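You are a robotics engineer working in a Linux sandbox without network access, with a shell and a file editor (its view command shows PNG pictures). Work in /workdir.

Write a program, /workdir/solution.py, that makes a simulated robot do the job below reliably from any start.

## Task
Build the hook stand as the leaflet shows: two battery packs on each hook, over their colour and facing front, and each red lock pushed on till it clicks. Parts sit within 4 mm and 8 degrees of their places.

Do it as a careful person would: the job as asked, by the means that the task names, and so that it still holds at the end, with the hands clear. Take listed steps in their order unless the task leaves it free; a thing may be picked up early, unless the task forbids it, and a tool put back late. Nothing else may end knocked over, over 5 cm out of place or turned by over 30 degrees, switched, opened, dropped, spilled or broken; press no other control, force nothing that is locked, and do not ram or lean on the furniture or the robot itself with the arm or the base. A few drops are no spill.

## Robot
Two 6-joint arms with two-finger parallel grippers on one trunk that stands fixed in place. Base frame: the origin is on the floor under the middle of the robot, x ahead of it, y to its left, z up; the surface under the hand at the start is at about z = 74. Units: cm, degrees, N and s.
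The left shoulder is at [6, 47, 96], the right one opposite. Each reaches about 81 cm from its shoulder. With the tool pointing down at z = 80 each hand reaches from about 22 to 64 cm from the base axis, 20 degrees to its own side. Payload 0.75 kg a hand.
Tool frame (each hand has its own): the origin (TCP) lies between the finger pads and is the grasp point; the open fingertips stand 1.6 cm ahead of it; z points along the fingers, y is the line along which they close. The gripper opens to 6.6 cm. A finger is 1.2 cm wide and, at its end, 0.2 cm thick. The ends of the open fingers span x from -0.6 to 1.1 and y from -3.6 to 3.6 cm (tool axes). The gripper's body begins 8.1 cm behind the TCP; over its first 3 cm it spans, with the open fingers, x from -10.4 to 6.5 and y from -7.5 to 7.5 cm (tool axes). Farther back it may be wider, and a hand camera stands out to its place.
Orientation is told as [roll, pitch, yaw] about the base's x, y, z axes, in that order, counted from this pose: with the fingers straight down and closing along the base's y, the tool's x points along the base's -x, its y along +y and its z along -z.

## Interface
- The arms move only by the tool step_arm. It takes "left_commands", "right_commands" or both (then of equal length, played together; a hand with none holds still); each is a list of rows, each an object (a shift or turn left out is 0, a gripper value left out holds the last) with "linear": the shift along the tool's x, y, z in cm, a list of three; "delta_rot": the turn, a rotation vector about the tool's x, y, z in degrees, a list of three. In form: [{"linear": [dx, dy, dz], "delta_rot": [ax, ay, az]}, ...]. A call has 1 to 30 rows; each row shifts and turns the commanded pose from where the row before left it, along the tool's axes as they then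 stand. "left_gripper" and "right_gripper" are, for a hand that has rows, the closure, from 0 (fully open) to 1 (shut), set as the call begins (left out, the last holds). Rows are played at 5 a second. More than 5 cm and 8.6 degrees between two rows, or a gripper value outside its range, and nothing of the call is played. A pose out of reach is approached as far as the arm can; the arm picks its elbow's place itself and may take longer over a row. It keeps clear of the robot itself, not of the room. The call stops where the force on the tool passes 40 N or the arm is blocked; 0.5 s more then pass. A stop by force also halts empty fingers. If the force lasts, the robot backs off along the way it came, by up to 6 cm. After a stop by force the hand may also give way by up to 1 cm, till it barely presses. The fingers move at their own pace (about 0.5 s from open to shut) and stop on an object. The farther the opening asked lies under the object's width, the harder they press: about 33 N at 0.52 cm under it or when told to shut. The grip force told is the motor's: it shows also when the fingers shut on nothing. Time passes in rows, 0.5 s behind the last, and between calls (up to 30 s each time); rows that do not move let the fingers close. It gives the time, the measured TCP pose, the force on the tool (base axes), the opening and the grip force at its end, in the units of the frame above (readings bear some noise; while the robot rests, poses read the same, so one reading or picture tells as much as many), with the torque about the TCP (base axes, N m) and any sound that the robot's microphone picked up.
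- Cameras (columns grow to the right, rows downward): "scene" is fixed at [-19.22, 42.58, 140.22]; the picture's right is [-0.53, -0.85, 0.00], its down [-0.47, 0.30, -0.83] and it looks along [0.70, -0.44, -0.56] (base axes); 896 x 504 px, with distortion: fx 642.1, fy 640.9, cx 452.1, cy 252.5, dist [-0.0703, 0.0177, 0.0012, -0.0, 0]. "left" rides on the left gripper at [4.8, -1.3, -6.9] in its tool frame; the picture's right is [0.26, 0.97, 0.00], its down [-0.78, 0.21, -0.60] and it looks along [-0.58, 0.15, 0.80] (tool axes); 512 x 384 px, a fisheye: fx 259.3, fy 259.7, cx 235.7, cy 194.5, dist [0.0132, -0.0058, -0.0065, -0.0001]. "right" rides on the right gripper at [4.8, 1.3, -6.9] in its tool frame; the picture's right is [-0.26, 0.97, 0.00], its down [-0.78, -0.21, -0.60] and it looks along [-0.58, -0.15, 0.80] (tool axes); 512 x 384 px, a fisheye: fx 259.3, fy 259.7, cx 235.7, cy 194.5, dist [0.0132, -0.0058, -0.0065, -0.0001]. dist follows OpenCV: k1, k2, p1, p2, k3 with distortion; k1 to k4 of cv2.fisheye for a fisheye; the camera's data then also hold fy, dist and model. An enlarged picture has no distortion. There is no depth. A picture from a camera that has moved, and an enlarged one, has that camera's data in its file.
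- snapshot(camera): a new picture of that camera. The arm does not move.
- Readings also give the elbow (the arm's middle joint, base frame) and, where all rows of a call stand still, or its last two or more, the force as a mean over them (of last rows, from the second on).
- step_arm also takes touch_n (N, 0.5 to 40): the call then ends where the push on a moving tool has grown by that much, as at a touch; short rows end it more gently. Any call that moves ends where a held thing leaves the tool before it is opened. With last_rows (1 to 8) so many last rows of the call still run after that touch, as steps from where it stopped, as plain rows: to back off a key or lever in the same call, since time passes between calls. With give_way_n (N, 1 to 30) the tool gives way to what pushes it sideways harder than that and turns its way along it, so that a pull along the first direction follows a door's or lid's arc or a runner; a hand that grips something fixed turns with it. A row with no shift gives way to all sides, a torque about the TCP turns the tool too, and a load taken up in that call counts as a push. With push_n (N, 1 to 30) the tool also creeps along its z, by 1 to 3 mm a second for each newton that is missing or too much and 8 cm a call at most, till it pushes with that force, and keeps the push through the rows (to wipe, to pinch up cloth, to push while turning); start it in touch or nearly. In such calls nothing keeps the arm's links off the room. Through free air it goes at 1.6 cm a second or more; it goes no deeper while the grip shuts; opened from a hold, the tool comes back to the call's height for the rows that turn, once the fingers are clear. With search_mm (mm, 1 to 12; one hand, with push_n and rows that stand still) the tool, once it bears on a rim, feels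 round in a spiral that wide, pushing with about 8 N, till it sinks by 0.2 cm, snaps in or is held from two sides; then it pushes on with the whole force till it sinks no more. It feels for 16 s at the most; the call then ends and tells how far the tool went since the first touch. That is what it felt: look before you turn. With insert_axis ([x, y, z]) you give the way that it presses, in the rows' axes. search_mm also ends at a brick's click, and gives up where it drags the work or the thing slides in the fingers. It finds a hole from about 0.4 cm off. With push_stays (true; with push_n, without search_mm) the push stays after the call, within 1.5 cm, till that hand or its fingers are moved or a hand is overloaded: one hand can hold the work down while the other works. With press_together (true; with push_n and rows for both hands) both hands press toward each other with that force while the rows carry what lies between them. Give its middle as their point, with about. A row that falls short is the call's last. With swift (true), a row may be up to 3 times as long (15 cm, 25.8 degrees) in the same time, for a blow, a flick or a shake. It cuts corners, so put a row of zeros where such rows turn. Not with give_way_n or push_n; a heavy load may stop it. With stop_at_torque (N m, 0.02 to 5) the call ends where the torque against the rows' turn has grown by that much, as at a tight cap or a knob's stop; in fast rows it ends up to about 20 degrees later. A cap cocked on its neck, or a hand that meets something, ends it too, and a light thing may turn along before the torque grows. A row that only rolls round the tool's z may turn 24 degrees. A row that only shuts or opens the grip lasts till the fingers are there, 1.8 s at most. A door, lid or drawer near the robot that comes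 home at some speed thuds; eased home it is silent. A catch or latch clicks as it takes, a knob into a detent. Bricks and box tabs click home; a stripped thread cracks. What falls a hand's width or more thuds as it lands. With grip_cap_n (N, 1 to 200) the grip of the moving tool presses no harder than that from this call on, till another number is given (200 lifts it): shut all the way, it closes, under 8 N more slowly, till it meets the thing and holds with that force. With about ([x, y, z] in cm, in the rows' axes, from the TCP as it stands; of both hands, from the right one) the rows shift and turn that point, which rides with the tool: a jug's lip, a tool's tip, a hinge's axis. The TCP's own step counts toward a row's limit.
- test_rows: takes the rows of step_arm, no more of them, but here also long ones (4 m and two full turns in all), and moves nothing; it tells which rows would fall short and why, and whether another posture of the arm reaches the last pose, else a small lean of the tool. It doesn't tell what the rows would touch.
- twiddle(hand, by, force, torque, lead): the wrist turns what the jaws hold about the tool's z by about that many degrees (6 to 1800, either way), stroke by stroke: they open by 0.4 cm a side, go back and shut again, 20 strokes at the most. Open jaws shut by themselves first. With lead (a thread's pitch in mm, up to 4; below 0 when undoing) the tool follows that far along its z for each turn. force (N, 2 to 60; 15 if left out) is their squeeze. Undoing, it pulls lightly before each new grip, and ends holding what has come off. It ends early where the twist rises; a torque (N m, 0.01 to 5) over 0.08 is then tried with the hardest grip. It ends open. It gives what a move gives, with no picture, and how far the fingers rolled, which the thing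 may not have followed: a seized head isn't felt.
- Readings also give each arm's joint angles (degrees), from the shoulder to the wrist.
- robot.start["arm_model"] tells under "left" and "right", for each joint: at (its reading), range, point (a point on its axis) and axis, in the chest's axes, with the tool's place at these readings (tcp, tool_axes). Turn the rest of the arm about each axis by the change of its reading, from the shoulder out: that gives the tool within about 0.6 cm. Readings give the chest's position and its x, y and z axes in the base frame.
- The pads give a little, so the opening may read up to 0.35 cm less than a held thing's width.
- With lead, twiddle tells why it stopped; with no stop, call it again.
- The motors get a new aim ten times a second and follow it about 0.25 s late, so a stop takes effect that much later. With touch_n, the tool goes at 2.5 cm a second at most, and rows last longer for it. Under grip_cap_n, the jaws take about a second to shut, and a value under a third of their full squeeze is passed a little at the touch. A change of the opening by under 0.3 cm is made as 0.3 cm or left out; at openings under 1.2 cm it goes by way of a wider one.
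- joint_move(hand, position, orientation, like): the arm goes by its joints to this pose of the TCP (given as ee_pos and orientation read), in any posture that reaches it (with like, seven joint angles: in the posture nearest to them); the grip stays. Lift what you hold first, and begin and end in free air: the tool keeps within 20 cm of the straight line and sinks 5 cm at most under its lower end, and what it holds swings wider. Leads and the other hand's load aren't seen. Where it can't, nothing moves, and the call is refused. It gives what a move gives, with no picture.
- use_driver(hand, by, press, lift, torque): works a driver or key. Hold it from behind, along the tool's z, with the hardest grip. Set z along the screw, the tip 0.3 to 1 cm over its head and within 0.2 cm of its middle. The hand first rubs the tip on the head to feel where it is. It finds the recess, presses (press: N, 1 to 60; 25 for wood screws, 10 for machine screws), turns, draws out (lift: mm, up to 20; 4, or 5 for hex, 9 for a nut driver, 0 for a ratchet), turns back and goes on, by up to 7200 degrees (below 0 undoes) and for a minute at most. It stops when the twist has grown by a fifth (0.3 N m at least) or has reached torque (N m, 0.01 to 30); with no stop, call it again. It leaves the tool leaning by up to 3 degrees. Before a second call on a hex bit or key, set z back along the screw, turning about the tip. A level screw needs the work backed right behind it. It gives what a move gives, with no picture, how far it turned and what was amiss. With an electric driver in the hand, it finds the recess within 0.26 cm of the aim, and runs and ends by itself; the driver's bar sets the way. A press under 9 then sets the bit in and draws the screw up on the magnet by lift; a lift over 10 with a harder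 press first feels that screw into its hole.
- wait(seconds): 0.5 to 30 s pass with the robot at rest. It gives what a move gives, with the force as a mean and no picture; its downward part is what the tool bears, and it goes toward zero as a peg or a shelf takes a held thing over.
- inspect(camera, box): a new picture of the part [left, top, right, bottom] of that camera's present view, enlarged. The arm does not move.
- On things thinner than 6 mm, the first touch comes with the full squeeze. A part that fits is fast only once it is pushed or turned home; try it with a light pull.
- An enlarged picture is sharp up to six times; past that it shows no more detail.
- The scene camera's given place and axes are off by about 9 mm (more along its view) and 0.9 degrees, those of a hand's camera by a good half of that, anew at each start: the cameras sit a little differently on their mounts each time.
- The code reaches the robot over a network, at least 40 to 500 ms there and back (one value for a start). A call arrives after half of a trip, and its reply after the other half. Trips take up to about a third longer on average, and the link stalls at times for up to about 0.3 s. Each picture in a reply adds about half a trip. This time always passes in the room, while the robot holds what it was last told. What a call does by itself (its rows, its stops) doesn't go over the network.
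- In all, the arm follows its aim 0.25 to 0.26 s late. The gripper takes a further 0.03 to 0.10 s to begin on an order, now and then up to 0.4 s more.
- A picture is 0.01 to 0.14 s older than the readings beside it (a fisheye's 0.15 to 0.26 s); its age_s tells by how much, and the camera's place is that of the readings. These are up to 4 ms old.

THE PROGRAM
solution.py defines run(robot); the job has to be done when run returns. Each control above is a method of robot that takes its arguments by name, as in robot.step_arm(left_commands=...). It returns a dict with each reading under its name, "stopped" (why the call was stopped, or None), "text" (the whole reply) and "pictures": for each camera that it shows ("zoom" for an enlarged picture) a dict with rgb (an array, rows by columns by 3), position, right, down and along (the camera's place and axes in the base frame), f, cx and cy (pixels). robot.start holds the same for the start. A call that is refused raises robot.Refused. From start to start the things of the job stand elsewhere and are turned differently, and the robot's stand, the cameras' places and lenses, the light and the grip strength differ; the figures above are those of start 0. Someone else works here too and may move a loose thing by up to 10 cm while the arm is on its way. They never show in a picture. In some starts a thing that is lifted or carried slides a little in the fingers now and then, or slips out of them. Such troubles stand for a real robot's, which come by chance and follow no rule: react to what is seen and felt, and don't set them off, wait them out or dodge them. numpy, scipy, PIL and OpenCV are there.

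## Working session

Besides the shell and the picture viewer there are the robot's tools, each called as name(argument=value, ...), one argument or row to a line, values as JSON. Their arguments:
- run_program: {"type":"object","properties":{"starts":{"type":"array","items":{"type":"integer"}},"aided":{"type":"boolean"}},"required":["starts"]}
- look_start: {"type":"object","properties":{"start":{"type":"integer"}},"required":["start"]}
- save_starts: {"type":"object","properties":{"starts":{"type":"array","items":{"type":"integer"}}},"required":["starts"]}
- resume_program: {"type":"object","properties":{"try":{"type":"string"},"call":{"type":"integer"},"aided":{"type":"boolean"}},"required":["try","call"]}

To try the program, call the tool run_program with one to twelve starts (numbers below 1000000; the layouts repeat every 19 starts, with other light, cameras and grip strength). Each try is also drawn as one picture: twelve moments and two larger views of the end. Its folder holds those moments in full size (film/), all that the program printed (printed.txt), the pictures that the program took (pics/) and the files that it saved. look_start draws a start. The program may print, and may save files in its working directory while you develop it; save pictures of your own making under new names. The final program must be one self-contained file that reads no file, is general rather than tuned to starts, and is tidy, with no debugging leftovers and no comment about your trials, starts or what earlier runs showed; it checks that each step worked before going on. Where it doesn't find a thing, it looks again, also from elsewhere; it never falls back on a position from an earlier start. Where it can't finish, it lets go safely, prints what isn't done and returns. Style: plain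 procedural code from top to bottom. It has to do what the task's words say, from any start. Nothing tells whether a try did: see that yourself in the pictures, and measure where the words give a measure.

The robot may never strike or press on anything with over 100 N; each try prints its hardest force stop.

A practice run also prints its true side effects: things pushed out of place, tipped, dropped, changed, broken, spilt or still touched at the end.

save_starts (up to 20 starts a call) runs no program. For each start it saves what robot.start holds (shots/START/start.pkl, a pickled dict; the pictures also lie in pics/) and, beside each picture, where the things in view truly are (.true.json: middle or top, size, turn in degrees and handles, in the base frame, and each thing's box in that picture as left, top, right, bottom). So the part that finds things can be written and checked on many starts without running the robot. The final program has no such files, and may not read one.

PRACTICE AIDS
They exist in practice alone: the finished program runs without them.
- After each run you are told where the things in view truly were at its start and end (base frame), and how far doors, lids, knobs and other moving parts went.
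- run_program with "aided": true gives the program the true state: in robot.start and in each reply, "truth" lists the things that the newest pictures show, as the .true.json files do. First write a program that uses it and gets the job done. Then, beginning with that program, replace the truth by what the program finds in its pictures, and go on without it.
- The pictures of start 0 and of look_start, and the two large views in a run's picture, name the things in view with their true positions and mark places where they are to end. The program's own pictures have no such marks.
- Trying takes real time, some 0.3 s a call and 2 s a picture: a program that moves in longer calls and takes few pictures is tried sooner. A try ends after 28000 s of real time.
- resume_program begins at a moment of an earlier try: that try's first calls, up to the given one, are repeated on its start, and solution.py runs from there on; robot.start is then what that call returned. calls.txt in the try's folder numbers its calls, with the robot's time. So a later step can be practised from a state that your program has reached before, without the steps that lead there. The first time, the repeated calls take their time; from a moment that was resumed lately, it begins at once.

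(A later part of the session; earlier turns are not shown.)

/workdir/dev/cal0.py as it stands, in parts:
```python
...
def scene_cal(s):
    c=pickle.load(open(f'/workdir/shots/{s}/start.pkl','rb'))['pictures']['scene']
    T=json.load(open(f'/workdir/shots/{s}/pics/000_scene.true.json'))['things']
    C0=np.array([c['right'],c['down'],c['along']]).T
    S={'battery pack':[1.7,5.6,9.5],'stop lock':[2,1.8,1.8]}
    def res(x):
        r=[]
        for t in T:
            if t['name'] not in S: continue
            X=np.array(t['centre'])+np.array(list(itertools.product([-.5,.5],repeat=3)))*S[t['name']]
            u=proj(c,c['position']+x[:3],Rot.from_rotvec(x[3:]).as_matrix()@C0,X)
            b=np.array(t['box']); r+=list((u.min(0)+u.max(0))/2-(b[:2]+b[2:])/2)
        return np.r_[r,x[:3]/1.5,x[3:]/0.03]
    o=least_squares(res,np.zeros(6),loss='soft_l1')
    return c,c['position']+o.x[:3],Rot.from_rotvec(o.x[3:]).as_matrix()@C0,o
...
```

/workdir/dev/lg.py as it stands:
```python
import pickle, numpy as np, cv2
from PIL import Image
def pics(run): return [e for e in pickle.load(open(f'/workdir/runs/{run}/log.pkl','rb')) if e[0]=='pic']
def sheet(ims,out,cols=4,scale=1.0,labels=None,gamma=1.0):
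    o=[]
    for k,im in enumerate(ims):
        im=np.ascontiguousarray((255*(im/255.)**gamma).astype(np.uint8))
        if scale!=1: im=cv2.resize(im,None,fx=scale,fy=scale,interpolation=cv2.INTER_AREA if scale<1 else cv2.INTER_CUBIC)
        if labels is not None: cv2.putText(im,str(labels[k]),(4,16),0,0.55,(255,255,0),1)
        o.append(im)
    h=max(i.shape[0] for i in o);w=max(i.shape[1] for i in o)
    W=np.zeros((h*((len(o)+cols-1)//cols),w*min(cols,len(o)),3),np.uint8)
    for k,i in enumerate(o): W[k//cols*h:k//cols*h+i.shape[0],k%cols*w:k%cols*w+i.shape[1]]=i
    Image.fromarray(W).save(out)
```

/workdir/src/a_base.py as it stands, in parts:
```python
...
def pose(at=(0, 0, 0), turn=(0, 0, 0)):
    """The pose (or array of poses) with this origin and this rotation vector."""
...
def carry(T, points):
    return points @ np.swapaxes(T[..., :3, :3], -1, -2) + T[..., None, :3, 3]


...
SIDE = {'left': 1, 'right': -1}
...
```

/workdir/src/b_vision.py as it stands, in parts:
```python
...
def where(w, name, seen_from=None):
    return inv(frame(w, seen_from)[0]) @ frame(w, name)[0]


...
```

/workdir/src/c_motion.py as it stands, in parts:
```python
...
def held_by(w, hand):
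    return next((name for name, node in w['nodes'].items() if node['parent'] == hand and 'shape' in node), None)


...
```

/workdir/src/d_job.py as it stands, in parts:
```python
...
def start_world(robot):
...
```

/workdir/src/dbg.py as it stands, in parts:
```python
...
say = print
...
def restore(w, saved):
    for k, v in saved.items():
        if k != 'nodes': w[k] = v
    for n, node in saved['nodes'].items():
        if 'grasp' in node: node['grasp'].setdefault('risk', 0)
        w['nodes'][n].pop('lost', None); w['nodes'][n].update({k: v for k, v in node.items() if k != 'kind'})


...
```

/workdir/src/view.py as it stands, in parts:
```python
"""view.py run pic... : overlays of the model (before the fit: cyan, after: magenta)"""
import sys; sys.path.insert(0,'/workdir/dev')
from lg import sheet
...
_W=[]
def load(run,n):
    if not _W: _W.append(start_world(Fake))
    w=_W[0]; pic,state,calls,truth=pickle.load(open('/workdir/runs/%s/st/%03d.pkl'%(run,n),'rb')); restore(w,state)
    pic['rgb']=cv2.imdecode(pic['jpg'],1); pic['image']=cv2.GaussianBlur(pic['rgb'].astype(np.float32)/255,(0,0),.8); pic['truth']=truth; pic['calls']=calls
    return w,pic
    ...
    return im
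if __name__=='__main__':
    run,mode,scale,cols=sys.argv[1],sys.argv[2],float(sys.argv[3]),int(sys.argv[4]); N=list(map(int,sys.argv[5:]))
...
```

```bash
cd /workdir/runs; for n in 34 30 33; do echo "#### $n"; grep -v "^\[{" 019_start$n/log.txt | cut -c1-160 | grep -v "^plan" | grep -v "^=="; done
```

```text
#### 34
   jump crossbar p15 [ 2.01  0.84  0.58  0.08  0.22 -0.37] 0.86
entered [0.04 0.03 0.1  0.05 0.03 0.01]
final [-0.03  0.16  0.05 -0.02  0.03  0.  ] [0.98 0.86 0.98]
entered [-0.08  0.05 -0.06 -0.12  0.05 -0.1 ]
final [-0.98 -0.23 -0.94 -0.1  -0.21  0.14] [0.8  0.64]
entered [ 0.04 -0.15  0.06  0.07 -0.15  0.08]
final [-0.5  -1.56 -1.16 -0.02  0.09  0.1 ] [0.63 0.54]
entered [ 0.06 -0.17  0.04  0.07 -0.17  0.04]
   jump hook 3 p74 [-0.55 -0.01 -0.47 -0.04  0.12 -0.09] 0.84
final [-0.46 -2.63 -0.86  0.03  0.1  -0.26] [0.71 0.84]
SETBACK the hook 3 does not sit right [c172 p74 205s cpu29] [2.74, 2.07]
entered [0.03 0.05 0.13 0.   0.05 0.14]
final [ 0.66 -4.53  0.63 -0.01  0.04 -0.13] [0.76 0.61]
SETBACK the hook 3 does not sit right [c204 p90 260s cpu36] [2.07, 2.07]
entered [ 0.06 -0.04  0.04  0.05 -0.04  0.04]
   jump hook 4 p106 [ 0.97 -3.2  -1.1  -0.02  0.01 -0.02] 0.68
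final [ 1.62 -4.44 -0.68 -0.01 -0.11 -0.17] [0.75 0.68]
SETBACK the hook 4 does not sit right [c237 p106 314s cpu44] [2.07, 2.07]
entered [ 0.04 -0.1   0.08  0.06 -0.1   0.08]
final [ 0.09 -2.26 -0.15 -0.15  0.09  0.18] [0.71 0.56]
entered [-0.03 -0.02 -0.07]
   jump hook 1 p138 [-1.02 -0.31  1.9  -0.04  0.26 -0.17] 0.69
final [ 0.37 -0.77  0.2  -0.01  0.01 -0.15] [0.99 0.98]
entered [-0.06  0.03 -0.05]
final [-0.92  1.2  -0.43 -0.11 -0.09  0.06] [0.97 0.  ]
entered [-0.08 -0.05 -0.12]
final [-0.01  0.33  0.13 -0.04 -0.05 -0.07] [1.   0.98]
entered [ 0.04  0.   -0.01]
final [ 0.43  0.35  0.19  0.02  0.   -0.06] [0.95 0.97]
entered [-0.09 -0.07 -0.03]
final [-0.87  0.72 -0.17 -0.03 -0.1   0.1 ] [0.98 0.99]
entered [-0.11  0.02  0.06]
final [-0.22  0.36  0.   -0.1  -0.01  0.  ] [0.95 0.98]
   jump hook 1 p227 [-1.15  0.23 -1.79 -0.03  0.08 -0.28] 0.81
   jump hook 1 p229 [-0.63 -0.12 -3.64  0.    0.08 -0.36] 0.76
entered [-0.25  0.06 -0.2 ]
   jump hook 1 p231 [ 1.95 -4.18 -0.18  0.05  0.24  0.27] 0.74
#### 30
   jump stand p10 [-0.29  0.73  0.   -0.3  -0.15  0.24] 0.87
   jump stand p14 [-0.57 -0.54 -0.06  0.47  0.16 -0.02] 0.91
entered [-0.01  0.04  0.21  0.02  0.03 -0.3 ]
final [ 0.01 -0.01 -0.05  0.02 -0.03  0.01] [0.97 0.91 0.85]
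entered [ 0.08  0.07 -0.05  0.07  0.07 -0.06]
final [-0.28 -0.62 -0.68  0.14  0.03 -0.11] [0.66 0.84]
entered [ 0.02  0.06 -0.05  0.    0.06 -0.07]
   jump hook 2 p57 [-1.27 -6.24 -0.    0.17  0.1  -0.42] 0.73
final [ 1.02 -1.41  0.03  0.13  0.14 -0.51] [0.71 0.  ]
SETBACK the hook 2 does not sit right [c137 p59 179s cpu24] [6.59, 2.12]
entered [0.03 0.11 0.08 0.01 0.11 0.06]
final [-0.09 -2.71 -0.24  0.05  0.09 -0.12] [0.71 0.86]
   jump hook 3 p81 [-0.95  1.38 -2.12 -0.1   0.07  0.23] 0.85
entered [-0.03 -0.02 -0.05 -0.04 -0.02 -0.04]
   jump crossbar p89 [-0.03 -1.55 -0.02  0.05 -0.03 -0.03] 0.83
final [ 0.99 -0.88  0.17  0.04 -0.01 -0.07] [0.65 0.68]
entered [-0.02 -0.07 -0.12 -0.01 -0.07 -0.13]
final [ 0.41  0.2   0.37 -0.01  0.01 -0.02] [0.61 0.68]
entered [-0.11 -0.04  0.1 ]
final [ 0.22  0.39 -0.36 -0.11 -0.    0.08] [0.99 0.95]
entered [-0.02 -0.12  0.04]
final [ 0.34  0.3  -0.26 -0.07 -0.03  0.1 ] [0.99 0.98]
   jump hook 3 p147 [-0.81  0.    0.56  0.    0.03 -0.14] 0.83
   jump stand p149 [-0.04 -0.3  -0.15  0.01  0.   -0.03] 0.98
   jump hook 3 p153 [ 0.22  0.99  1.75 -0.    0.29  0.01] 0.93
entered [ 0.03  0.03 -0.12]
final [ 1.01  0.01  0.03  0.04 -0.05  0.19] [0.92 0.98]
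   jump stand p163 [-0.09  0.03 -0.12 -0.19 -0.05  0.  ] 0.82
   jump stand p169 [ 0.08 -0.36  0.29  0.22 -0.05  0.  ] 0.96
entered [-0.04 -0.18  0.01]
   jump hook 4 p176 [ 1.12  2.65  1.42 -0.02  0.33 -0.31] 0.75
   jump hook 4 p178 [ 0.62  0.95 -0.65  0.07 -0.15 -0.08] 0.76
final [ 0.11  0.2   0.82 -0.18 -0.04  0.22] [0.94 0.95]
entered [ 0.02 -0.01  0.11]
   jump hook 1 p195 [ 0.7  -2.19  0.39 -0.    0.08 -0.04] 0.77
final [ 0.05  0.66 -0.17 -0.12 -0.02  0.09] [0.97 0.97]
entered [-0.02  0.04  0.15]
final [0.44 0.28 0.11 0.03 0.01 0.09] [0.98 0.97]
   jump hook 3 p216 [ 1.07 -0.51 -0.16  0.01 -0.17  0.16] 0.80
entered [-0.    0.07 -0.01]
final [ 0.1   0.04  0.03 -0.06 -0.03  0.11] [0.94 0.92]
   jump hook 4 p242 [ 0.   -2.97 -0.87  0.01  0.04  0.01] 0.69
   jump hook 4 p243 [ 0.13  0.23  1.24  0.01  0.25 -0.02] 0.81
entered [ 0.06  0.04 -0.24]
   jump stand p245 [ 0.19  0.76 -0.03 -0.13  0.02  0.01] 0.84
   jump hook 4 p246 [ 0.56  0.36 -0.25  0.07 -0.09  0.05] 0.76
final [ 0.2  -0.02  0.69 -0.02  0.01  0.09] [0.95 0.92]
   jump hook 1 p253 [-0.35  0.71 -2.3   0.01 -0.15 -0.21] 0.76
   jump hook 1 p254 [ 0.07 -3.64  0.57 -0.03  0.27  0.04] 0.74
   jump hook 1 p257 [-0.22  0.45 -1.8  -0.02  0.02 -0.26] 0.81
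   jump hook 1 p258 [-0.73  1.46 -1.1   0.01  0.15  0.18] 0.82
   jump hook 1 p259 [ 0.55 -1.39  0.35 -0.02  0.28 -0.14] 0.77
entered [-0.78  0.64  0.63]
   jump hook 1 p262 [-0.34 -2.85 -0.18  0.01 -0.09 -0.03] 0.74
   jump hook 1 p263 [-0.31  0.89 -1.76 -0.04 -0.05 -0.24] 0.80
   jump hook 1 p264 [-0.08 -3.56  0.61  0.    0.05  0.26] 0.79
   jump hook 1 p265 [-0.26  1.2  -1.65 -0.06 -0.04 -0.24] 0.76
   jump hook 1 p266 [-0.17 -3.25  0.59  0.02  0.02  0.27] 0.80
entered [-0.84  0.3  -0.06]
   jump hook 1 p268 [ 0.52 -2.14  0.34  0.    0.04 -0.04] 0.74
   jump hook 1 p271 [-0.12 -0.19 -1.92 -0.    0.03 -0.22] 0.78
entered [-0.37 -0.2   0.27]
   jump hook 1 p273 [-0.02 -0.27 -2.   -0.01  0.11 -0.22] 0.77
#### 33
entered [-0.   -0.    0.01 -0.03 -0.   -0.04]
final [ 0.14 -0.13  0.08  0.02 -0.    0.02] [0.99 0.87 0.91]
entered [ 0.08 -0.    0.08  0.07 -0.    0.08]
final [ 1.08 -1.54 -1.59  0.    0.03  0.07] [0.85 0.  ]
entered [0.07 0.11 0.08 0.04 0.11 0.09]
final [ 0.23  0.03 -0.31  0.01  0.02  0.02] [0.76 0.  ]
   jump hook 3 p66 [ 0.23 -1.37  0.81 -0.04  0.   -0.01] 0.87
   jump hook 3 p68 [-0.17  0.77 -0.55  0.04 -0.07 -0.17] 0.87
   jump hook 3 p70 [ 0.94  0.15  0.8   0.02 -0.07 -0.21] 0.80
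entered [-0.02  0.12  0.1  -0.04  0.12  0.1 ]
   jump hook 3 p72 [ 0.63  1.84  0.25  0.04 -0.07 -0.27] 0.81
final [ 1.02  0.94  0.23  0.05  0.1  -0.02] [0.79 0.72]
entered [-0.04  0.08  0.13 -0.04  0.07  0.11]
   jump hook 4 p87 [ 0.42 -2.1   1.75 -0.02 -0.01 -0.03] 0.73
final [-2.35 -2.09  0.25 -0.06  0.04  0.06] [0.85 0.76]
   jump teal pack 1 p92 [-0.08  0.01 -0.05  0.01 -0.   -0.01] 0.98
entered [-0.03 -0.04  0.05]
final [ 0.15  0.59  0.04 -0.12 -0.01  0.01] [1.   0.96]
entered [-0.01  0.08 -0.05]
   jump hook 2 p118 [ 0.02  0.17  0.   -0.15 -0.1   0.  ] 0.88
   jump hook 2 p121 [-0.07 -3.67 -0.2   0.01  0.07  0.02] 0.78
final [ 0.11  0.76 -0.1  -0.1   0.02 -0.06] [0.95 0.96]
entered [ 0.   -0.12 -0.04]
   jump hook 3 p139 [-0.13 -1.08 -1.94 -0.05 -0.05 -0.21] 0.79
   jump hook 3 p141 [-0.09  2.73  1.85 -0.05  0.    0.06] 0.85
final [ 0.86 -3.53 -1.97  0.31  0.05  0.12] [0.95 0.99]
   jump hook 4 p152 [ 0.97  2.25 -0.92  0.01 -0.04 -0.26] 0.79
   jump hook 4 p154 [ 0.25  0.98  3.7   0.01  0.35 -0.07] 0.88
   jump hook 4 p155 [-1.21 -2.62 -4.2   0.05 -0.23 -0.01] 0.87
   jump hook 4 p158 [-0.28 -1.45  2.4  -0.01  0.32 -0.11] 0.87
entered [-0.22 -0.19  0.59]
   jump hook 4 p161 [-0.72  1.14 -2.39  0.02 -0.19 -0.  ] 0.85
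   jump hook 4 p164 [ 0.26  1.02 -0.56  0.01  0.22 -0.01] 0.73
   jump green pack 1 p164 [  0.05 -17.34   0.7    0.02  -0.     0.  ] 0.98
entered [-1.09 -0.33 -0.27]
   jump hook 4 p166 [ 1.95 -0.11  1.54 -0.06 -0.28  0.18] 0.79
entered [-0.05  0.1  -0.03]
   jump stand p174 [ 0.13  0.16  0.23  0.02  0.02 -0.  ] 0.99
final [ 0.16 -0.23 -0.11  0.03 -0.01 -0.05] [0.99 1.  ]
   jump hook 1 p183 [-0.3  -2.74  2.04 -0.04  0.4  -0.03] 0.78
entered [ 0.06 -0.02  0.03]
final [-0.1   0.71  0.34 -0.06 -0.03  0.05] [0.98 0.97]
   jump hook 2 p203 [-0.02 -2.01 -3.43 -0.01  0.13 -0.04] 0.75
entered [ 0.04 -0.6   0.41]
entered [0.01 0.07 0.1 ]
final [ 1.02  0.35  0.26 -0.07  0.07 -0.01] [0.98 0.98]
   jump hook 3 p225 [ 0.83  1.02  0.35  0.01 -0.05 -0.08] 0.92
entered [ 0.05  0.   -0.06]
   jump hook 3 p231 [ 1.58 -2.22 -0.82 -0.05 -0.07  0.21] 0.91
final [0.86 0.35 0.22 0.25 0.06 0.03] [0.98 0.98]
   jump hook 4 p244 [ 0.8   2.39 -1.66  0.    0.01 -0.17] 0.87
   jump hook 4 p245 [-0.47 -2.72  0.42  0.01  0.1   0.03] 0.78
   jump hook 4 p248 [ 0.29  1.77  0.35  0.01  0.01 -0.21] 0.84
   jump hook 4 p250 [-0.57  1.11  0.98  0.01 -0.    0.18] 0.83
   jump hook 4 p251 [-0.94 -1.72 -1.15  0.01  0.04 -0.08] 0.73
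entered [ 0.05  0.03 -0.03]
final [-0.26  0.25  0.26  0.02 -0.03  0.02] [0.97 0.98]
   jump hook 1 p262 [ 0.07  0.96 -1.15  0.   -0.01  0.13] 0.92
   jump hook 1 p264 [-0.24 -1.55  1.23  0.01  0.02 -0.18] 0.88
   jump stand p267 [ 0.54 -0.17  5.81 -0.    0.99  0.  ] 0.84
entered [ 0.13  0.58 -0.27]
   jump stand p268 [-0.99 -0.69 -3.1  -0.21 -0.53  0.  ] 0.98
   jump hook 1 p268 [ 0.31  1.44 -1.59  0.03  0.01  0.13] 0.91
   jump hook 1 p272 [-0.55 -0.75  0.55  0.    0.03 -0.15] 0.87
   jump stand p273 [ 0.47 -0.15  4.76 -0.    0.83  0.01] 0.85
entered [0.33 0.29 0.13]
   jump stand p274 [-0.77 -0.5  -2.58 -0.3  -0.5   0.01] 0.99
```

```bash
cd /workdir; sed -n 50,66p runs/019_start21/fits.txt | cut -c1-220; python src/view.py 019_start21 both 0.9 2 55 56 62 63
```

```text
p50 right: stand+ 149 0.81 (0.1,0.15); kit 50 0.97 (0.1,0.05); hook2 96 0.83 (0.5,0.14)
p51 right: kit 43 0.95 (0.1,0.04); hook2 69 0.79 (0.4,0.09)
p52 right: kit 44 0.98 (0.0,0.01); hook2!JUMP 67 0.91 (0.7,0.29)
p53 right: kit 40 0.94 (0.0,0.00); hook3 11 0.94 (0.1,0.15); hook2 61 0.89 (2.0,0.17)
p54 right: kit 45 0.96 (0.1,0.06); stand 79 0.95 (0.1,0.01); hook1 44 0.69 (0.1,0.06); crossbar 92 0.78 (0.1,0.06); hook2 20 0.92 (0.4,0.05)
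p55 scene: kit 55 0.98 (0.0,0.01); stand 99 0.89 (0.0,0.04); hook1 16 0.67 (0.2,0.01); green2 14 0.99 (0.1,0.01); orange2 16 0.93 (0.0,0.00); crossbar 73 0.94 (0.1,0.02); hook2!JUMP 38 0.87 (2.7,0.58)
p56 right: kit 45 0.95 (0.0,0.03); stand 79 0.96 (0.0,0.03); hook1 44 0.73 (0.1,0.02); crossbar 80 0.79 (0.0,0.03); hook2!JUMP 21 0.92 (2.6,0.48)
p57 scene: kit 56 0.98 (0.0,0.01); stand 92 0.90 (0.1,0.04); hook1 28 0.77 (0.3,0.02); green2 16 0.99 (0.1,0.01); orange2 14 0.95 (0.0,0.00); crossbar 74 0.97 (0.1,0.02); hook2 42 0.83 (1.3,0.48)
p58 right: kit 45 0.95 (0.0,0.02); stand 74 0.97 (0.1,0.01); hook1 49 0.73 (0.2,0.02); crossbar 65 0.85 (0.0,0.02); hook2 20 0.81 (0.4,0.03)
p59 scene: kit 61 0.98 (0.0,0.01); stand 87 0.90 (0.1,0.04); hook1 33 0.83 (0.2,0.00); green2 18 0.94 (0.1,0.01); orange2 16 0.93 (0.0,0.00); teal2 11 0.97 (0.0,0.01); crossbar 71 0.96 (0.1,0.01); hook2 40 0.80 (0.4,0.04
p60 right: kit 44 0.95 (0.0,0.00); stand 76 0.97 (0.0,0.04); hook1 63 0.77 (0.2,0.02); crossbar 59 0.80 (0.0,0.01); hook2!JUMP 17 0.84 (1.8,0.41)
p61 scene: kit 66 0.97 (0.0,0.01); stand 77 0.96 (0.0,0.01); hook1 32 0.82 (0.1,0.01); green2 16 0.95 (0.1,0.01); orange2 15 0.97 (0.0,0.00); teal2 10 0.97 (0.0,0.00); crossbar 74 0.95 (0.0,0.04); hook2 35 0.78 (3.4,0.45
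p62 right: kit 45 0.95 (0.0,0.03); stand 65 0.95 (0.0,0.02); hook1 64 0.71 (1.3,0.06); crossbar 48 0.79 (0.0,0.01); hook2!JUMP 18 0.80 (1.6,0.37)
p63 right: crossbar 84 0.81 (0.1,0.07); hook2 90 0.75 (2.7,0.42)
p64 scene: kit 71 0.98 (0.0,0.00); stand 103 0.93 (0.0,0.01); hook1 50 0.79 (0.0,0.01); orange1 17 0.97 (0.0,0.00); green2 11 0.99 (0.1,0.01); orange2 8 0.96 (0.0,0.00); crossbar 84 0.90 (0.0,0.03); hook2 46 0.57 (0.4,0.
p66 left: stand 96 0.97 (0.2,0.11); crossbar 91 0.85 (0.1,0.07); hook1 34 0.69 (0.5,0.03); hook2!JUMP 85 0.79 (5.8,0.61)
p67 left: stand 97 0.99 (0.0,0.02); crossbar 85 0.87 (0.1,0.04); hook1 30 0.72 (0.3,0.04); hook2 85 0.79 (0.4,0.03)
55 kit 55 0.98 (0.0,0.01); stand 99 0.89 (0.0,0.04); crossbar 73 0.94 (0.1,0.02); hook1 16 0.68 (0.2,0.01); hook2 40 0.45 (0.7,0.24); green2 14 0.98 (0.1,0.01); orange2 16 0.93 (0.0,0.00)
56 kit 45 0.95 (0.0,0.03); stand 79 0.96 (0.0,0.03); crossbar 80 0.79 (0.0,0.03); hook1 43 0.71 (0.1,0.02); hook2 18 0.72 (1.9,0.13)
62 kit 45 0.95 (0.0,0.03); stand 65 0.95 (0.0,0.02); crossbar 48 0.79 (0.0,0.02); hook1 64 0.71 (1.3,0.05); hook2 20 0.70 (0.6,0.05)
63 crossbar 84 0.82 (0.1,0.06); hook2 91 0.76 (2.7,0.42)
```

View /tmp/a.png

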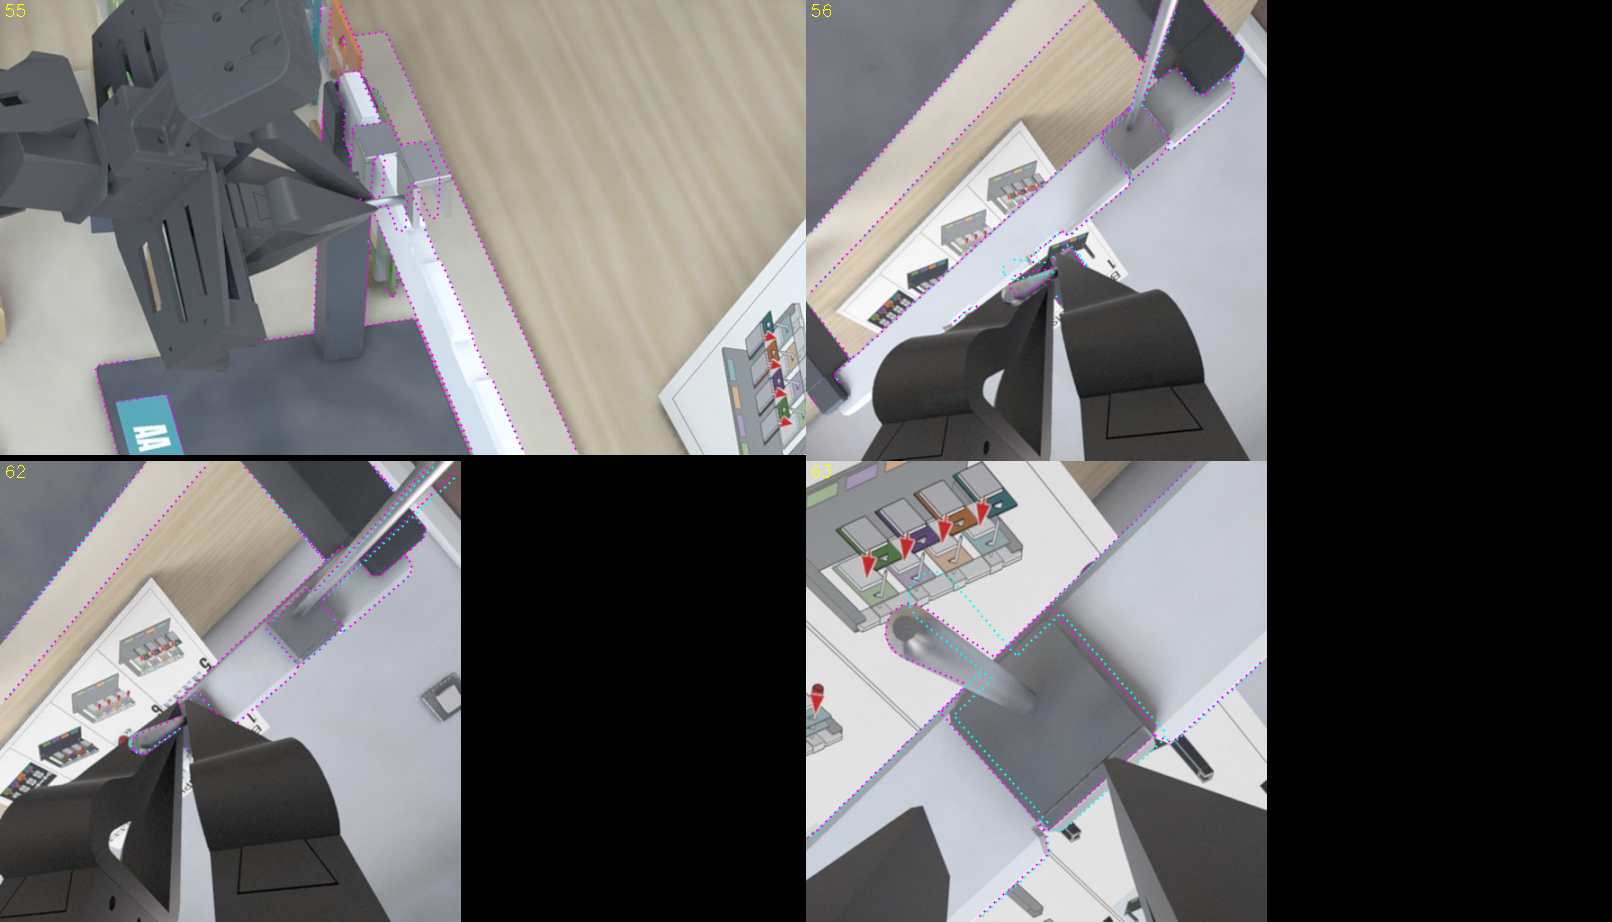

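```bash
cd /workdir; cat > src/errs.py <<'EOF'
"""errs.py run first last [filter]: estimate (before each picture) against the truth, in the true kit's frame"""
import sys
exec(open('/workdir/src/view.py').read().split("if __name__")[0].replace("sys.path.insert","sys.path.insert"))
XY={0:(35.8,-5),1:(35.8,10),2:(40.8,0),3:(40.8,-5),4:(35.8,0),5:(40.8,5),6:(35.8,0),7:(35.8,5),8:(40.8,-10),9:(30.8,0),10:(40.8,10),11:(30.8,-5),12:(30.8,-5),13:(40.8,-5),14:(30.8,-10),15:(30.8,5),16:(40.8,0),17:(30.8,0),18:(45.8,5)}
KN={'bar':'notched crossbar','hook':'display hook','pack':'battery pack','lock':'stop lock'}
def state(run,n):
    if not _W: _W.append(start_world(Fake))
    w=_W[0]; pic,st,calls,truth=pickle.load(open('/workdir/runs/%s/st/%03d.pkl'%(run,n),'rb')); restore(w,st); return w,pic,truth
def gauge(w,run):
    x,y=XY[int(run.split('start')[1])%19]; return pose((x+20,y,74.8))@inv(where(w,'kit'))
def compare(w,run,name,truth):
    node=w['nodes'][name]; P=node['shape']['points']; c=(P.min(0)+P.max(0))/2; T=gauge(w,run)@where(w,name); est=carry(T,c[None])[0]
    c=[t for t in truth or [] if t['name']==KN[node['kind']['name']]]
    if not c: return None
    t=min(c,key=lambda t:norm(est-t['centre'])); return est,t,T
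if __name__=='__main__':
    run,a,b=sys.argv[1],int(sys.argv[2]),int(sys.argv[3]); names=sys.argv[4].split(',')
    for n in range(a,b+1):
        w,pic,truth=state(run,n); o='p%d %s'%(n,pic['camera'][0])
        for name in names:
            r=compare(w,run,name,truth)
            if r is None: o+=' | -'; continue
            est,t,T=r; p=w['nodes'][name]['parent']
            o+=' | %s err %s'%(p[:5],(est-t['centre']).round(2))
            if w['nodes'][name]['kind']['name']=='hook':
                d=T[:3,0]; o+=' yaw %.0f/%.0f tilt %.0f/%s'%(np.degrees(np.arctan2(d[1],d[0]))-90,t['yaw'],90+np.degrees(np.arcsin(d[2])),t.get('tilt'))
            if p in SIDE: o+=' intool %s w%.2f'%(carry(inv(gauge(w,run)@where(w,p)),np.array([t['centre']]))[0].round(1),w['nodes'][p]['width'])
        say(o)
EOF
python src/errs.py 019_start21 50 108 "hook 2" | sed -n 1,31p; python src/errs.py 019_start21 81 123 "hook 3"
```

```text
p50 r | kit err [-0.15 -0.03 -0.02] yaw -90/-90 tilt 89/88
p51 r | kit err [-0.12 -0.08 -0.1 ] yaw -90/-90 tilt 89/88
p52 r | kit err [-0.16 -0.08 -0.12] yaw -90/-90 tilt 89/88
p53 r | right err [-0.3  -0.08 -0.19] yaw -91/-90 tilt 89/88 intool [ 0.3  0.4 -0.5] w0.31
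p54 r | right err [-0.55  0.14 -0.06] yaw -90/-89 tilt 91/90 intool [ 0.3  0.2 -0.3] w0.31
p55 s | right err [-0.6   0.06 -0.18] yaw -90/-89 tilt 91/90 intool [ 0.2  0.3 -0.4] w0.31
p56 r | right err [ 0.    0.15 -0.44] yaw -90/-89 tilt 91/87 intool [ 0.2  0.3 -0.4] w0.31
p57 s | right err [-0.49  0.06 -0.16] yaw -90/-89 tilt 88/87 intool [ 0.2  0.3 -0.4] w0.31
p58 r | right err [ 0.02 -0.01 -0.19] yaw -90/-90 tilt 91/89 intool [ 0.3  0.3 -0.4] w0.31
p59 s | right err [ 0.01 -0.02 -0.1 ] yaw -90/-90 tilt 91/89 intool [ 0.3  0.2 -0.4] w0.31
p60 r | right err [ 0.04  0.   -0.22] yaw -90/-90 tilt 91/89 intool [ 0.3  0.3 -0.4] w0.31
p61 s | right err [-0.38  0.05 -0.2 ] yaw -91/-90 tilt 90/89 intool [ 0.3  0.3 -0.4] w0.31
p62 r | right err [ 0.07  0.04 -0.16] yaw -90/-90 tilt 91/90 intool [ 0.3  0.2 -0.5] w0.31
p63 r | cross err [-0.41  0.2  -0.06] yaw -91/-90 tilt 90/88
p64 s | cross err [-0.84  0.07 -0.02] yaw -90/-90 tilt 88/88
p65 s | cross err [-0.83  0.02 -0.09] yaw -90/-90 tilt 88/88
p66 l | cross err [-0.83  0.02 -0.09] yaw -90/-90 tilt 88/88
p67 l | cross err [-0.19 -0.07 -0.28] yaw -90/-90 tilt 94/88
p68 l | cross err [-0.18 -0.07 -0.24] yaw -90/-90 tilt 94/88
p69 l | left err [-0.02 -0.07 -0.29] yaw -90/-90 tilt 93/88 intool [-0.1 -0.1 -0.7] w0.31
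p70 l | left err [-0.08 -0.01 -0.46] yaw -90/-89 tilt 91/85 intool [-0.  -0.1 -0.8] w0.31
p71 s | left err [-0.07 -0.02 -0.5 ] yaw -90/-89 tilt 92/85 intool [-0.  -0.1 -0.8] w0.31
p72 l | left err [ 0.02  0.   -0.42] yaw -90/-89 tilt 91/86 intool [-0.1 -0.  -0.8] w0.31
p73 s | left err [ 0.03 -0.   -0.44] yaw -90/-89 tilt 92/86 intool [-0.1 -0.  -0.8] w0.31
p74 l | left err [-0.02  0.   -0.41] yaw -90/-89 tilt 91/86 intool [-0.  -0.1 -0.8] w0.31
p75 s | left err [-0.01  0.01 -0.42] yaw -90/-89 tilt 91/86 intool [-0.  -0.  -0.8] w0.31
p76 l | left err [ 0.01 -0.01 -0.33] yaw -90/-89 tilt 91/86 intool [-0.1 -0.1 -0.8] w0.31
p77 s | left err [ 0.02 -0.03 -0.32] yaw -90/-89 tilt 91/86 intool [-0.1 -0.1 -0.8] w0.31
p78 l | left err [-0.03 -0.01 -0.34] yaw -90/-89 tilt 91/86 intool [-0.1 -0.  -0.7] w0.31
p79 l | cross err [-0.02 -0.09 -0.25] yaw -90/-90 tilt 91/88
p80 s | cross err [-0.06 -0.06 -0.32] yaw -90/-90 tilt 93/88
p81 r | kit err [-0.13 -0.08 -0.05] yaw -90/-90 tilt 90/88
p82 r | kit err [-0.11 -0.04 -0.09] yaw -91/-90 tilt 90/88
p83 r | kit err [-0.11 -0.04 -0.11] yaw -91/-90 tilt 90/88
p84 r | right err [ 0.04 -0.09 -0.15] yaw -91/-90 tilt 91/88 intool [-0.9 -0.3 -0.3] w0.31
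p85 r | right err [-0.06  0.08 -0.29] yaw -90/-90 tilt 91/87 intool [-0.8 -0.3 -0.2] w0.31
p86 s | right err [-0.04  0.05 -0.3 ] yaw -90/-90 tilt 91/87 intool [-0.8 -0.3 -0.3] w0.31
p87 r | right err [-0.04  0.12 -0.38] yaw -90/-89 tilt 91/87 intool [-0.7 -0.3 -0.4] w0.31
p88 s | right err [-0.03  0.13 -0.39] yaw -90/-89 tilt 91/87 intool [-0.7 -0.2 -0.4] w0.31
p89 r | right err [ 0.01  0.08 -0.27] yaw -90/-89 tilt 91/87 intool [-0.8 -0.3 -0.3] w0.31
p90 s | right err [ 0.02  0.11 -0.32] yaw -90/-89 tilt 91/87 intool [-0.8 -0.3 -0.3] w0.31
p91 r | right err [ 0.04  0.08 -0.36] yaw -90/-89 tilt 92/89 intool [-0.8 -0.3 -0.4] w0.31
p92 s | right err [-0.03  0.04 -0.23] yaw -89/-89 tilt 90/89 intool [-0.8 -0.3 -0.4] w0.31
p93 r | right err [-0.06  0.12 -0.15] yaw -90/-89 tilt 91/89 intool [-0.8 -0.2 -0.3] w0.31
p94 s | right err [-0.06  0.14 -0.21] yaw -90/-89 tilt 91/89 intool [-0.8 -0.2 -0.3] w0.31
p95 r | right err [-0.04  0.1  -0.26] yaw -90/-89 tilt 91/89 intool [-0.7 -0.3 -0.4] w0.31
p96 s | right err [-0.04  0.12 -0.28] yaw -90/-89 tilt 91/89 intool [-0.7 -0.3 -0.4] w0.31
p97 r | right err [-0.02  0.06 -0.26] yaw -90/-89 tilt 91/88 intool [-0.8 -0.3 -0.3] w0.31
p98 s | right err [-0.04  0.1  -0.34] yaw -90/-89 tilt 92/88 intool [-0.8 -0.3 -0.3] w0.31
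p99 r | right err [-0.41 -0.18  0.2 ] yaw -90/-89 tilt 91/86 intool [-0.8 -0.4 -0.3] w0.31
p100 s | right err [-0.06  0.08 -0.35] yaw -90/-89 tilt 90/86 intool [-0.8 -0.4 -0.3] w0.31
p101 r | right err [ 0.05  0.11 -0.2 ] yaw -90/-88 tilt 91/88 intool [-0.9 -0.3 -0.3] w0.31
p102 s | right err [ 0.04  0.13 -0.26] yaw -90/-88 tilt 91/88 intool [-0.8 -0.3 -0.3] w0.31
p103 r | right err [-0.05  0.15 -0.33] yaw -90/-89 tilt 91/88 intool [-0.7 -0.3 -0.4] w0.31
p104 s | right err [-0.04  0.18 -0.42] yaw -90/-89 tilt 92/88 intool [-0.7 -0.3 -0.4] w0.31
p105 r | right err [-0.24  0.22 -0.33] yaw -90/-88 tilt 91/87 intool [-0.8 -0.3 -0.4] w0.31
p106 r | cross err [-0.03  0.16 -0.1 ] yaw -88/-90 tilt 89/89
p107 s | cross err [-0.01  0.24 -0.44] yaw -90/-90 tilt 91/89
p108 s | cross err [ 0.01  0.23 -0.45] yaw -90/-90 tilt 91/89
p109 r | cross err [ 0.01  0.23 -0.45] yaw -90/-90 tilt 91/89
p110 r | cross err [ 0.09  0.04 -0.4 ] yaw -90/-90 tilt 92/89
p111 r | cross err [ 0.09  0.05 -0.39] yaw -90/-90 tilt 92/89
p112 r | right err [ 0.04  0.02 -0.27] yaw -90/-90 tilt 91/89 intool [-0.1  0.  -0.8] w0.27
p113 r | right err [ 0.07 -0.12 -0.49] yaw -90/-91 tilt 91/88 intool [-0.1 -0.  -0.9] w0.27
p114 s | right err [ 0.1  -0.12 -0.52] yaw -90/-91 tilt 91/88 intool [-0.1 -0.  -0.9] w0.27
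p115 r | right err [ 0.03 -0.08 -0.4 ] yaw -90/-91 tilt 91/86 intool [-0.2 -0.  -0.9] w0.27
p116 s | right err [ 0.03 -0.11 -0.42] yaw -90/-91 tilt 91/86 intool [-0.1 -0.  -0.9] w0.27
p117 r | right err [-0.03 -0.1  -0.35] yaw -90/-91 tilt 91/87 intool [-0.1 -0.  -0.8] w0.27
p118 s | right err [-0.03 -0.01 -0.36] yaw -90/-91 tilt 91/87 intool [-0.1  0.1 -0.8] w0.27
p119 r | right err [-0.03 -0.05 -0.35] yaw -90/-91 tilt 91/86 intool [-0.1  0.  -0.8] w0.27
p120 s | right err [-0.02 -0.07 -0.43] yaw -90/-91 tilt 91/86 intool [-0.1  0.  -0.8] w0.27
p121 r | right err [ 0.04 -0.01 -0.32] yaw -90/-90 tilt 91/88 intool [-0.2  0.1 -0.8] w0.27
p122 r | cross err [-0.32 -0.04 -0.38] yaw -89/-90 tilt 100/88
p123 s | cross err [-0.41  0.07 -0.36] yaw -91/-90 tilt 102/88
```

```bash
cd /workdir; python src/view.py 019_start21 both 1 3 66 70 79 87 110 121 | cut -c1-200
```

```text
66 stand 96 0.97 (0.2,0.11); crossbar 91 0.85 (0.1,0.07); hook1 34 0.68 (0.4,0.04); hook2 85 0.74 (0.5,0.70)
70 kit 41 0.98 (0.0,0.01); stand 36 0.97 (0.0,0.02); crossbar 76 0.97 (0.0,0.02); hook1 38 0.64 (0.2,0.04); hook2 48 0.91 (0.7,0.01)
79 stand 79 0.99 (0.0,0.02); crossbar 81 0.88 (0.0,0.01); hook1 25 0.71 (0.2,0.02); hook2 83 0.79 (1.6,0.08)
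87 kit 52 0.97 (0.0,0.02); stand 49 0.97 (0.0,0.03); crossbar 64 0.97 (0.1,0.03); hook1 30 0.91 (0.1,0.00); hook2 25 0.87 (0.0,0.02); hook3 46 0.77 (0.1,0.01); teal1 15 0.94 (0.1,0.01); green1 12 0.95
110 stand 89 0.99 (0.1,0.04); crossbar 79 0.90 (0.1,0.04); hook2 44 0.72 (0.2,0.01); hook3 76 0.73 (0.1,0.04); green2 12 0.96 (0.0,0.00)
121 stand 80 0.96 (0.0,0.02); crossbar 77 0.95 (0.0,0.03); hook1 12 0.95 (0.0,0.01); lock1 18 0.97 (0.3,0.01); hook2 31 0.80 (0.0,0.02); hook3 26 0.78 (0.6,0.03)
```

View /tmp/a.png

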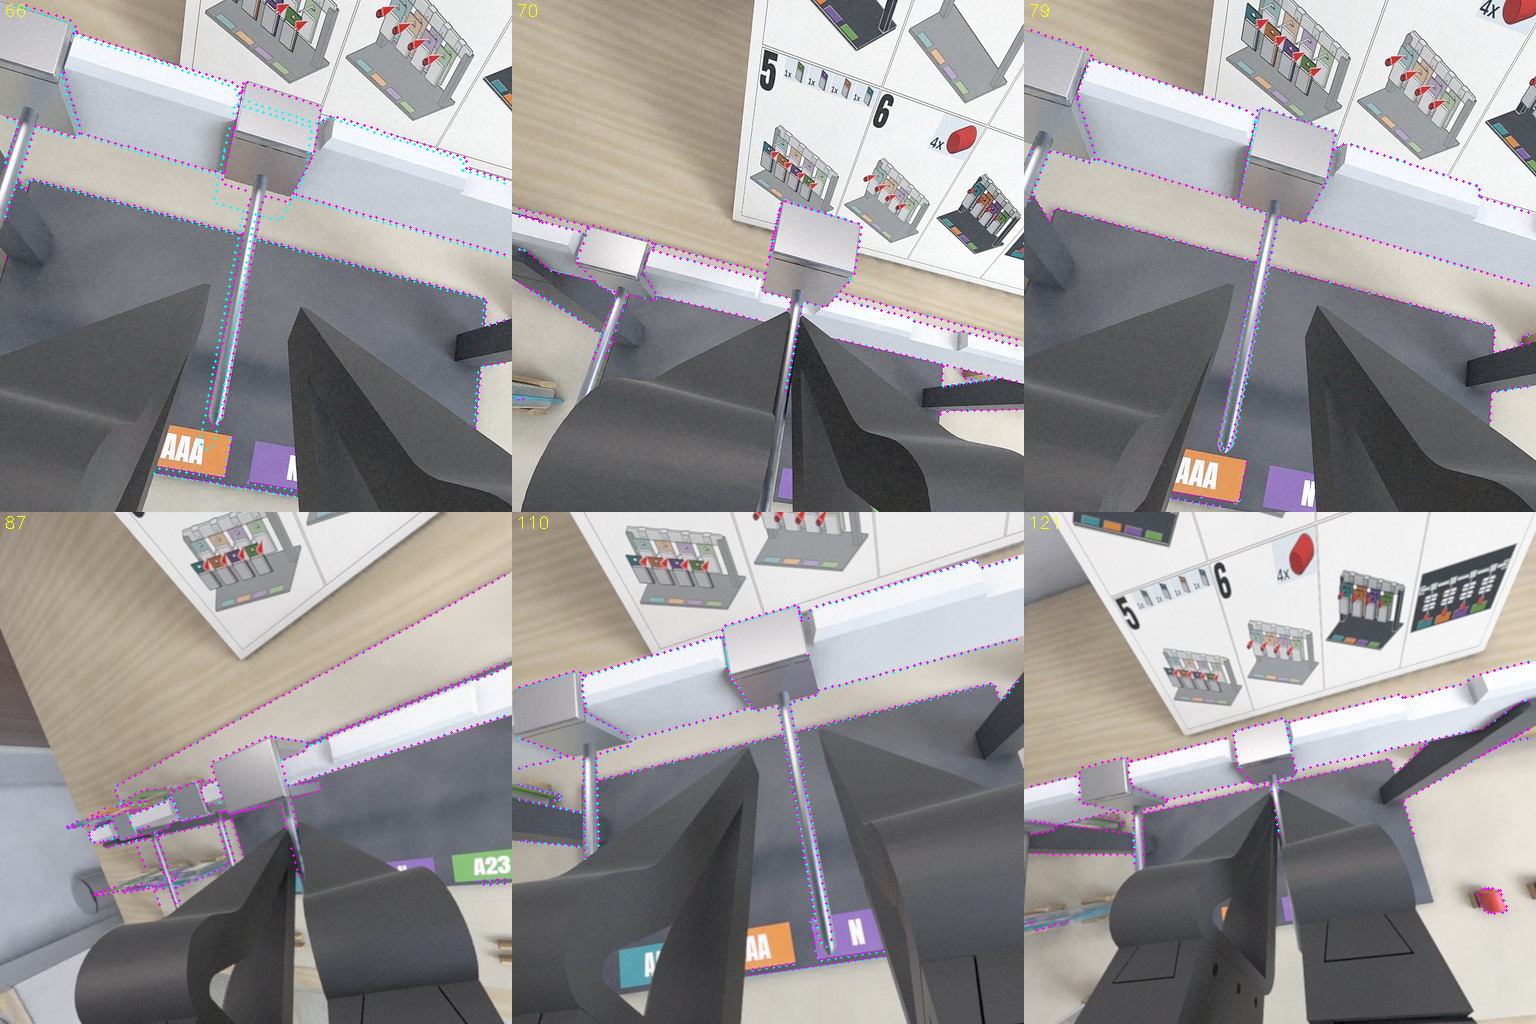

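```bash
cd /workdir; cat > src/slides.py <<'EOF'
"""slides.py run...: true motion of held parts in the tool frame, and of things that no hand was near"""
import sys,glob
exec(open('/workdir/src/errs.py').read().split("if __name__=='__main__':\n    run,a,b")[0])
for run in sys.argv[1:]:
    N=len(glob.glob('/workdir/runs/%s/st/*.pkl'%run)); last={}; seen=[]; say('##',run,N)
    for n in range(10,N+1):
        w,pic,truth=state(run,n); G=gauge(w,run)
        for h in SIDE:
            name=held_by(w,h)
            if not name: last.pop(h,None); continue
            r=compare(w,run,name,truth)
            if r is None: continue
            est,t,T=r
            if norm(est-t['centre'])>6: say('p%d %s far'%(n,name),est,t['centre'],'w%.2f'%w['nodes'][h]['width']); continue
            p=carry(inv(G@where(w,h)),np.array([t['centre']]))[0]
            if h in last and last[h][0]==name and norm(p-last[h][1])>0.38: say('p%d %s moved in tool'%(n,name),p-last[h][1],'w%.2f'%w['nodes'][h]['width'])
            last[h]=name,p
        for name,node in w['nodes'].items():
            if node['parent']=='kit' and 'kind' in node and not node.get('lost') and name not in seen:
                r=compare(w,run,name,truth)
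                if r and 0.6<norm(r[0]-r[1]['centre'])<5: say('p%d %s off'%(n,name),r[0],r[1]['centre']); seen.append(name)
EOF
python src/slides.py 019_start21 019_start24 019_start30 019_start33 019_start34 019_start36 | cut -c1-150 | head -70
```

```text
## 019_start21 198
## 019_start24 268
p14 crossbar moved in tool [ 0.11  0.45 -0.25] w0.94
p48 hook 1 moved in tool [ 0.43  0.24 -0.18] w0.31
p84 hook 2 moved in tool [-0.36  0.1  -0.16] w0.31
p85 hook 2 moved in tool [ 0.39 -0.03 -0.04] w0.31
p96 hook 2 moved in tool [ 0.2  -0.12 -0.37] w0.31
p99 hook 2 moved in tool [-0.42 -0.03 -0.04] w0.31
p179 green pack 1 moved in tool [-0.12  0.32  0.18] w5.59
p189 green pack 2 off [64.3  27.38 79.54] [64.1, 28.0, 79.5]
p190 green pack 1 moved in tool [ 0.04  0.6  -0.74] w6.27
p192 green pack 1 moved in tool [0.33 0.32 0.46] w6.58
p205 teal pack 2 moved in tool [-0.89  0.03  0.09] w5.56
p216 green pack 2 moved in tool [ 0.1  -0.4   0.14] w0.18
## 019_start30 273
## 019_start33 274
p218 purple pack 2 moved in tool [-0.31  0.11  0.38] w5.57
## 019_start34 231
## 019_start36 133
```

```bash
cd /workdir; grep -v "^\[{" runs/019_start24/log.txt | sed -n '62,200p' | cut -c1-170 | grep -v "stops so far: .'\] \[" | head -60; python src/errs.py 019_start24 132 137 "hook 3"; python src/view.py 019_start24 both 0.75 3 12 14 135 136 137 13 >/dev/null
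```

```text
SETBACK the right arm stopped: stopped in row 5 (right hand): the arm was blocked; the commanded pose is now the measured one [c351 p136 547s cpu62] [2.11, 0.0]
== setback hook 3 [c351 p136 547s cpu62]
plan hook 4 0.8 r pt[-2.6,0,-1.5] z[0.4,0.3,-0.8] y[0,0.9,0.4] width 0.00 [c354 p137 551s cpu62]
plan hook 4 0.2 r pt[-2.6,0,-1.5] z[0.4,0.3,-0.8] y[0,0.9,0.4] width 0.31 [c365 p141 565s cpu64]
   jump hook 4 p146 [ 0.06 -3.04 -0.75 -0.03  0.02 -0.03] 0.86
entered [-0.15  0.08 -0.07 -0.15  0.08 -0.07]
final [ 0.18  1.14 -0.8  -0.02  0.08  0.03] [0.67 0.76]
== hook 4 [c389 p152 603s cpu67]
plan teal pack 1 0.2 l pt[0,0,3.4] z[0.5,0,-0.9] y[0,1,0] width 2.11 [c389 p152 603s cpu68]
   jump teal pack 1 p155 [-0.1   0.01  0.02  0.01  0.   -0.  ] 0.97
plan teal pack 1 0.0 l pt[0,0,3.4] z[0.5,0,-0.9] y[0,1,0] width 5.59 [c401 p156 619s cpu68]
   jump hook 1 p158 [ 0.   -0.31 -0.15 -0.03 -0.19  0.01] 0.75
entered [ 0.04  0.14 -0.02]
   jump hook 1 p168 [-0.92 -0.58 -3.69 -0.   -0.01  0.02] 0.75
   jump teal pack 1 p168 [ 0.77  0.58  3.64 -0.16 -0.06 -0.01] 0.96
final [ 0.32 -0.68  3.71 -0.2  -0.09 -0.07] [0.98 0.96]
SETBACK the teal pack 1 does not sit right [c421 p168 653s cpu74] [6.58, 2.13]
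== setback teal pack 1 [c421 p168 653s cpu74]
plan teal pack 1 0.1 l pt[0,0,3.4] z[0.5,0,-0.9] y[0,1,0] width 6.58 [c423 p169 657s cpu74]
plan teal pack 1 0.0 l pt[0,0,3.4] z[0.5,0,-0.9] y[0,1,0] width 5.59 [c433 p173 671s cpu75]
   [call 434 step_arm] stopped in row 9 (left hand): the held thing left the tool; the commanded pose is now the measured one ['stops so far: 1', 'stopped in row 9 (left 
SETBACK the left arm stopped: stopped in row 9 (left hand): the held thing left the tool; the commanded pose is now the measured one [c435 p173 677s cpu75] [1.04, 2.13]
== setback teal pack 1 [c435 p173 677s cpu75]
plan green pack 1 5.9 l pt[0,0,3.4] z[-0.3,0,-1] y[0,1,0] > r pt[0,0,0] z[1,0,-0.3] y[0,1,0] @[44,-8,84] width 0.00 [c437 p174 681s cpu76]
   jump green pack 1 p176 [ 0.02  0.77 -0.19 -0.08  0.43 -0.  ] 0.97
plan green pack 1 5.8 l pt[0,0,3.4] z[-0.3,0,-1] y[0,1,0] > r pt[0,0,-1.7] z[1,0,-0.3] y[0,1,0] @[44,-7,85] width 5.59 [c447 p178 693s cpu77]
   jump stand p180 [ 0.03  0.12 -1.41  1.43  0.15  0.04] 0.70
plan green pack 1 1.1 r pt[0,0,-1.7] z[1,0,-0.3] y[0,1,0] width 5.56 [c462 p183 717s cpu79]
   jump stand p185 [ 0.23 -0.37 -5.71  0.03  0.65 -0.01] 0.81
   jump hook 4 p185 [ 1.94  0.77 -0.15 -0.22 -0.19 -0.93] 0.81
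   jump green pack 1 p185 [ 0.16 -0.07  0.35 -0.22 -0.01 -0.05] 0.97
   jump green pack 1 p186 [ 2.32 -0.68 -0.04  0.19 -0.07  0.15] 0.93
   jump green pack 1 p187 [ 0.33 -0.38  0.33 -0.26 -0.02  0.03] 0.95
   jump hook 4 p188 [ 3.69 -0.94  0.58 -0.01  0.35  0.28] 0.72
   jump green pack 1 p188 [ 4.07 -5.46  1.53  0.05 -0.13  0.17] 0.93
   jump hook 4 p189 [ 0.29  4.83 -4.3  -0.04 -0.16 -0.26] 0.86
   jump green pack 1 p189 [ 0.95  0.26  0.37 -0.25 -0.03 -0.01] 0.95
   jump stand p190 [-0.32  0.2   4.27 -2.48 -0.32  0.02] 0.71
   jump stand p191 [ 0.21 -0.15  1.62  0.46  0.63  0.  ] 0.95
   jump hook 4 p191 [ 0.69 -0.36 -4.5  -0.06  0.75  0.63] 0.79
entered [ 1.67 -1.73  0.07]
   jump stand p192 [-0.5  -0.22 -2.23  0.08  1.08  0.  ] 0.94
   jump hook 4 p193 [-4.42  0.72  0.49 -0.01 -0.19  0.27] 0.86
   [call 492 step_arm] stopped in row 6 (right hand): the held thing left the tool; the commanded pose is now the measured one ['stops so far: 1', 'stopped in row 6 (righ
SETBACK the right arm stopped: stopped in row 6 (right hand): the held thing left the tool; the commanded pose is now the measured one [c493 p193 786s cpu89] [6.58, 1.79]
== setback green pack 1 [c493 p193 786s cpu89]
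plan teal pack 2 1.1 l pt[0,0,3.4] z[0.3,0,-1] y[0,1,0] width 6.58 [c496 p194 790s cpu89]
p132 s | kit err [-0.06 -0.01 -0.11] yaw -89/-90 tilt 90/88
p133 r | kit err [-0.06 -0.01 -0.11] yaw -89/-90 tilt 90/88
p134 r | kit err [-0.11  0.06 -0.14] yaw -90/-90 tilt 91/88
p135 r | kit err [-0.1   0.06 -0.14] yaw -90/-90 tilt 91/88
p136 r | right err [-0.58 -0.03  0.37] yaw -90/-90 tilt 88/81 intool [ 1.9 -0.   2.5] w0.29
p137 s | kit err [ 0.72 -0.03  2.33] yaw -93/-90 tilt 86/88
```

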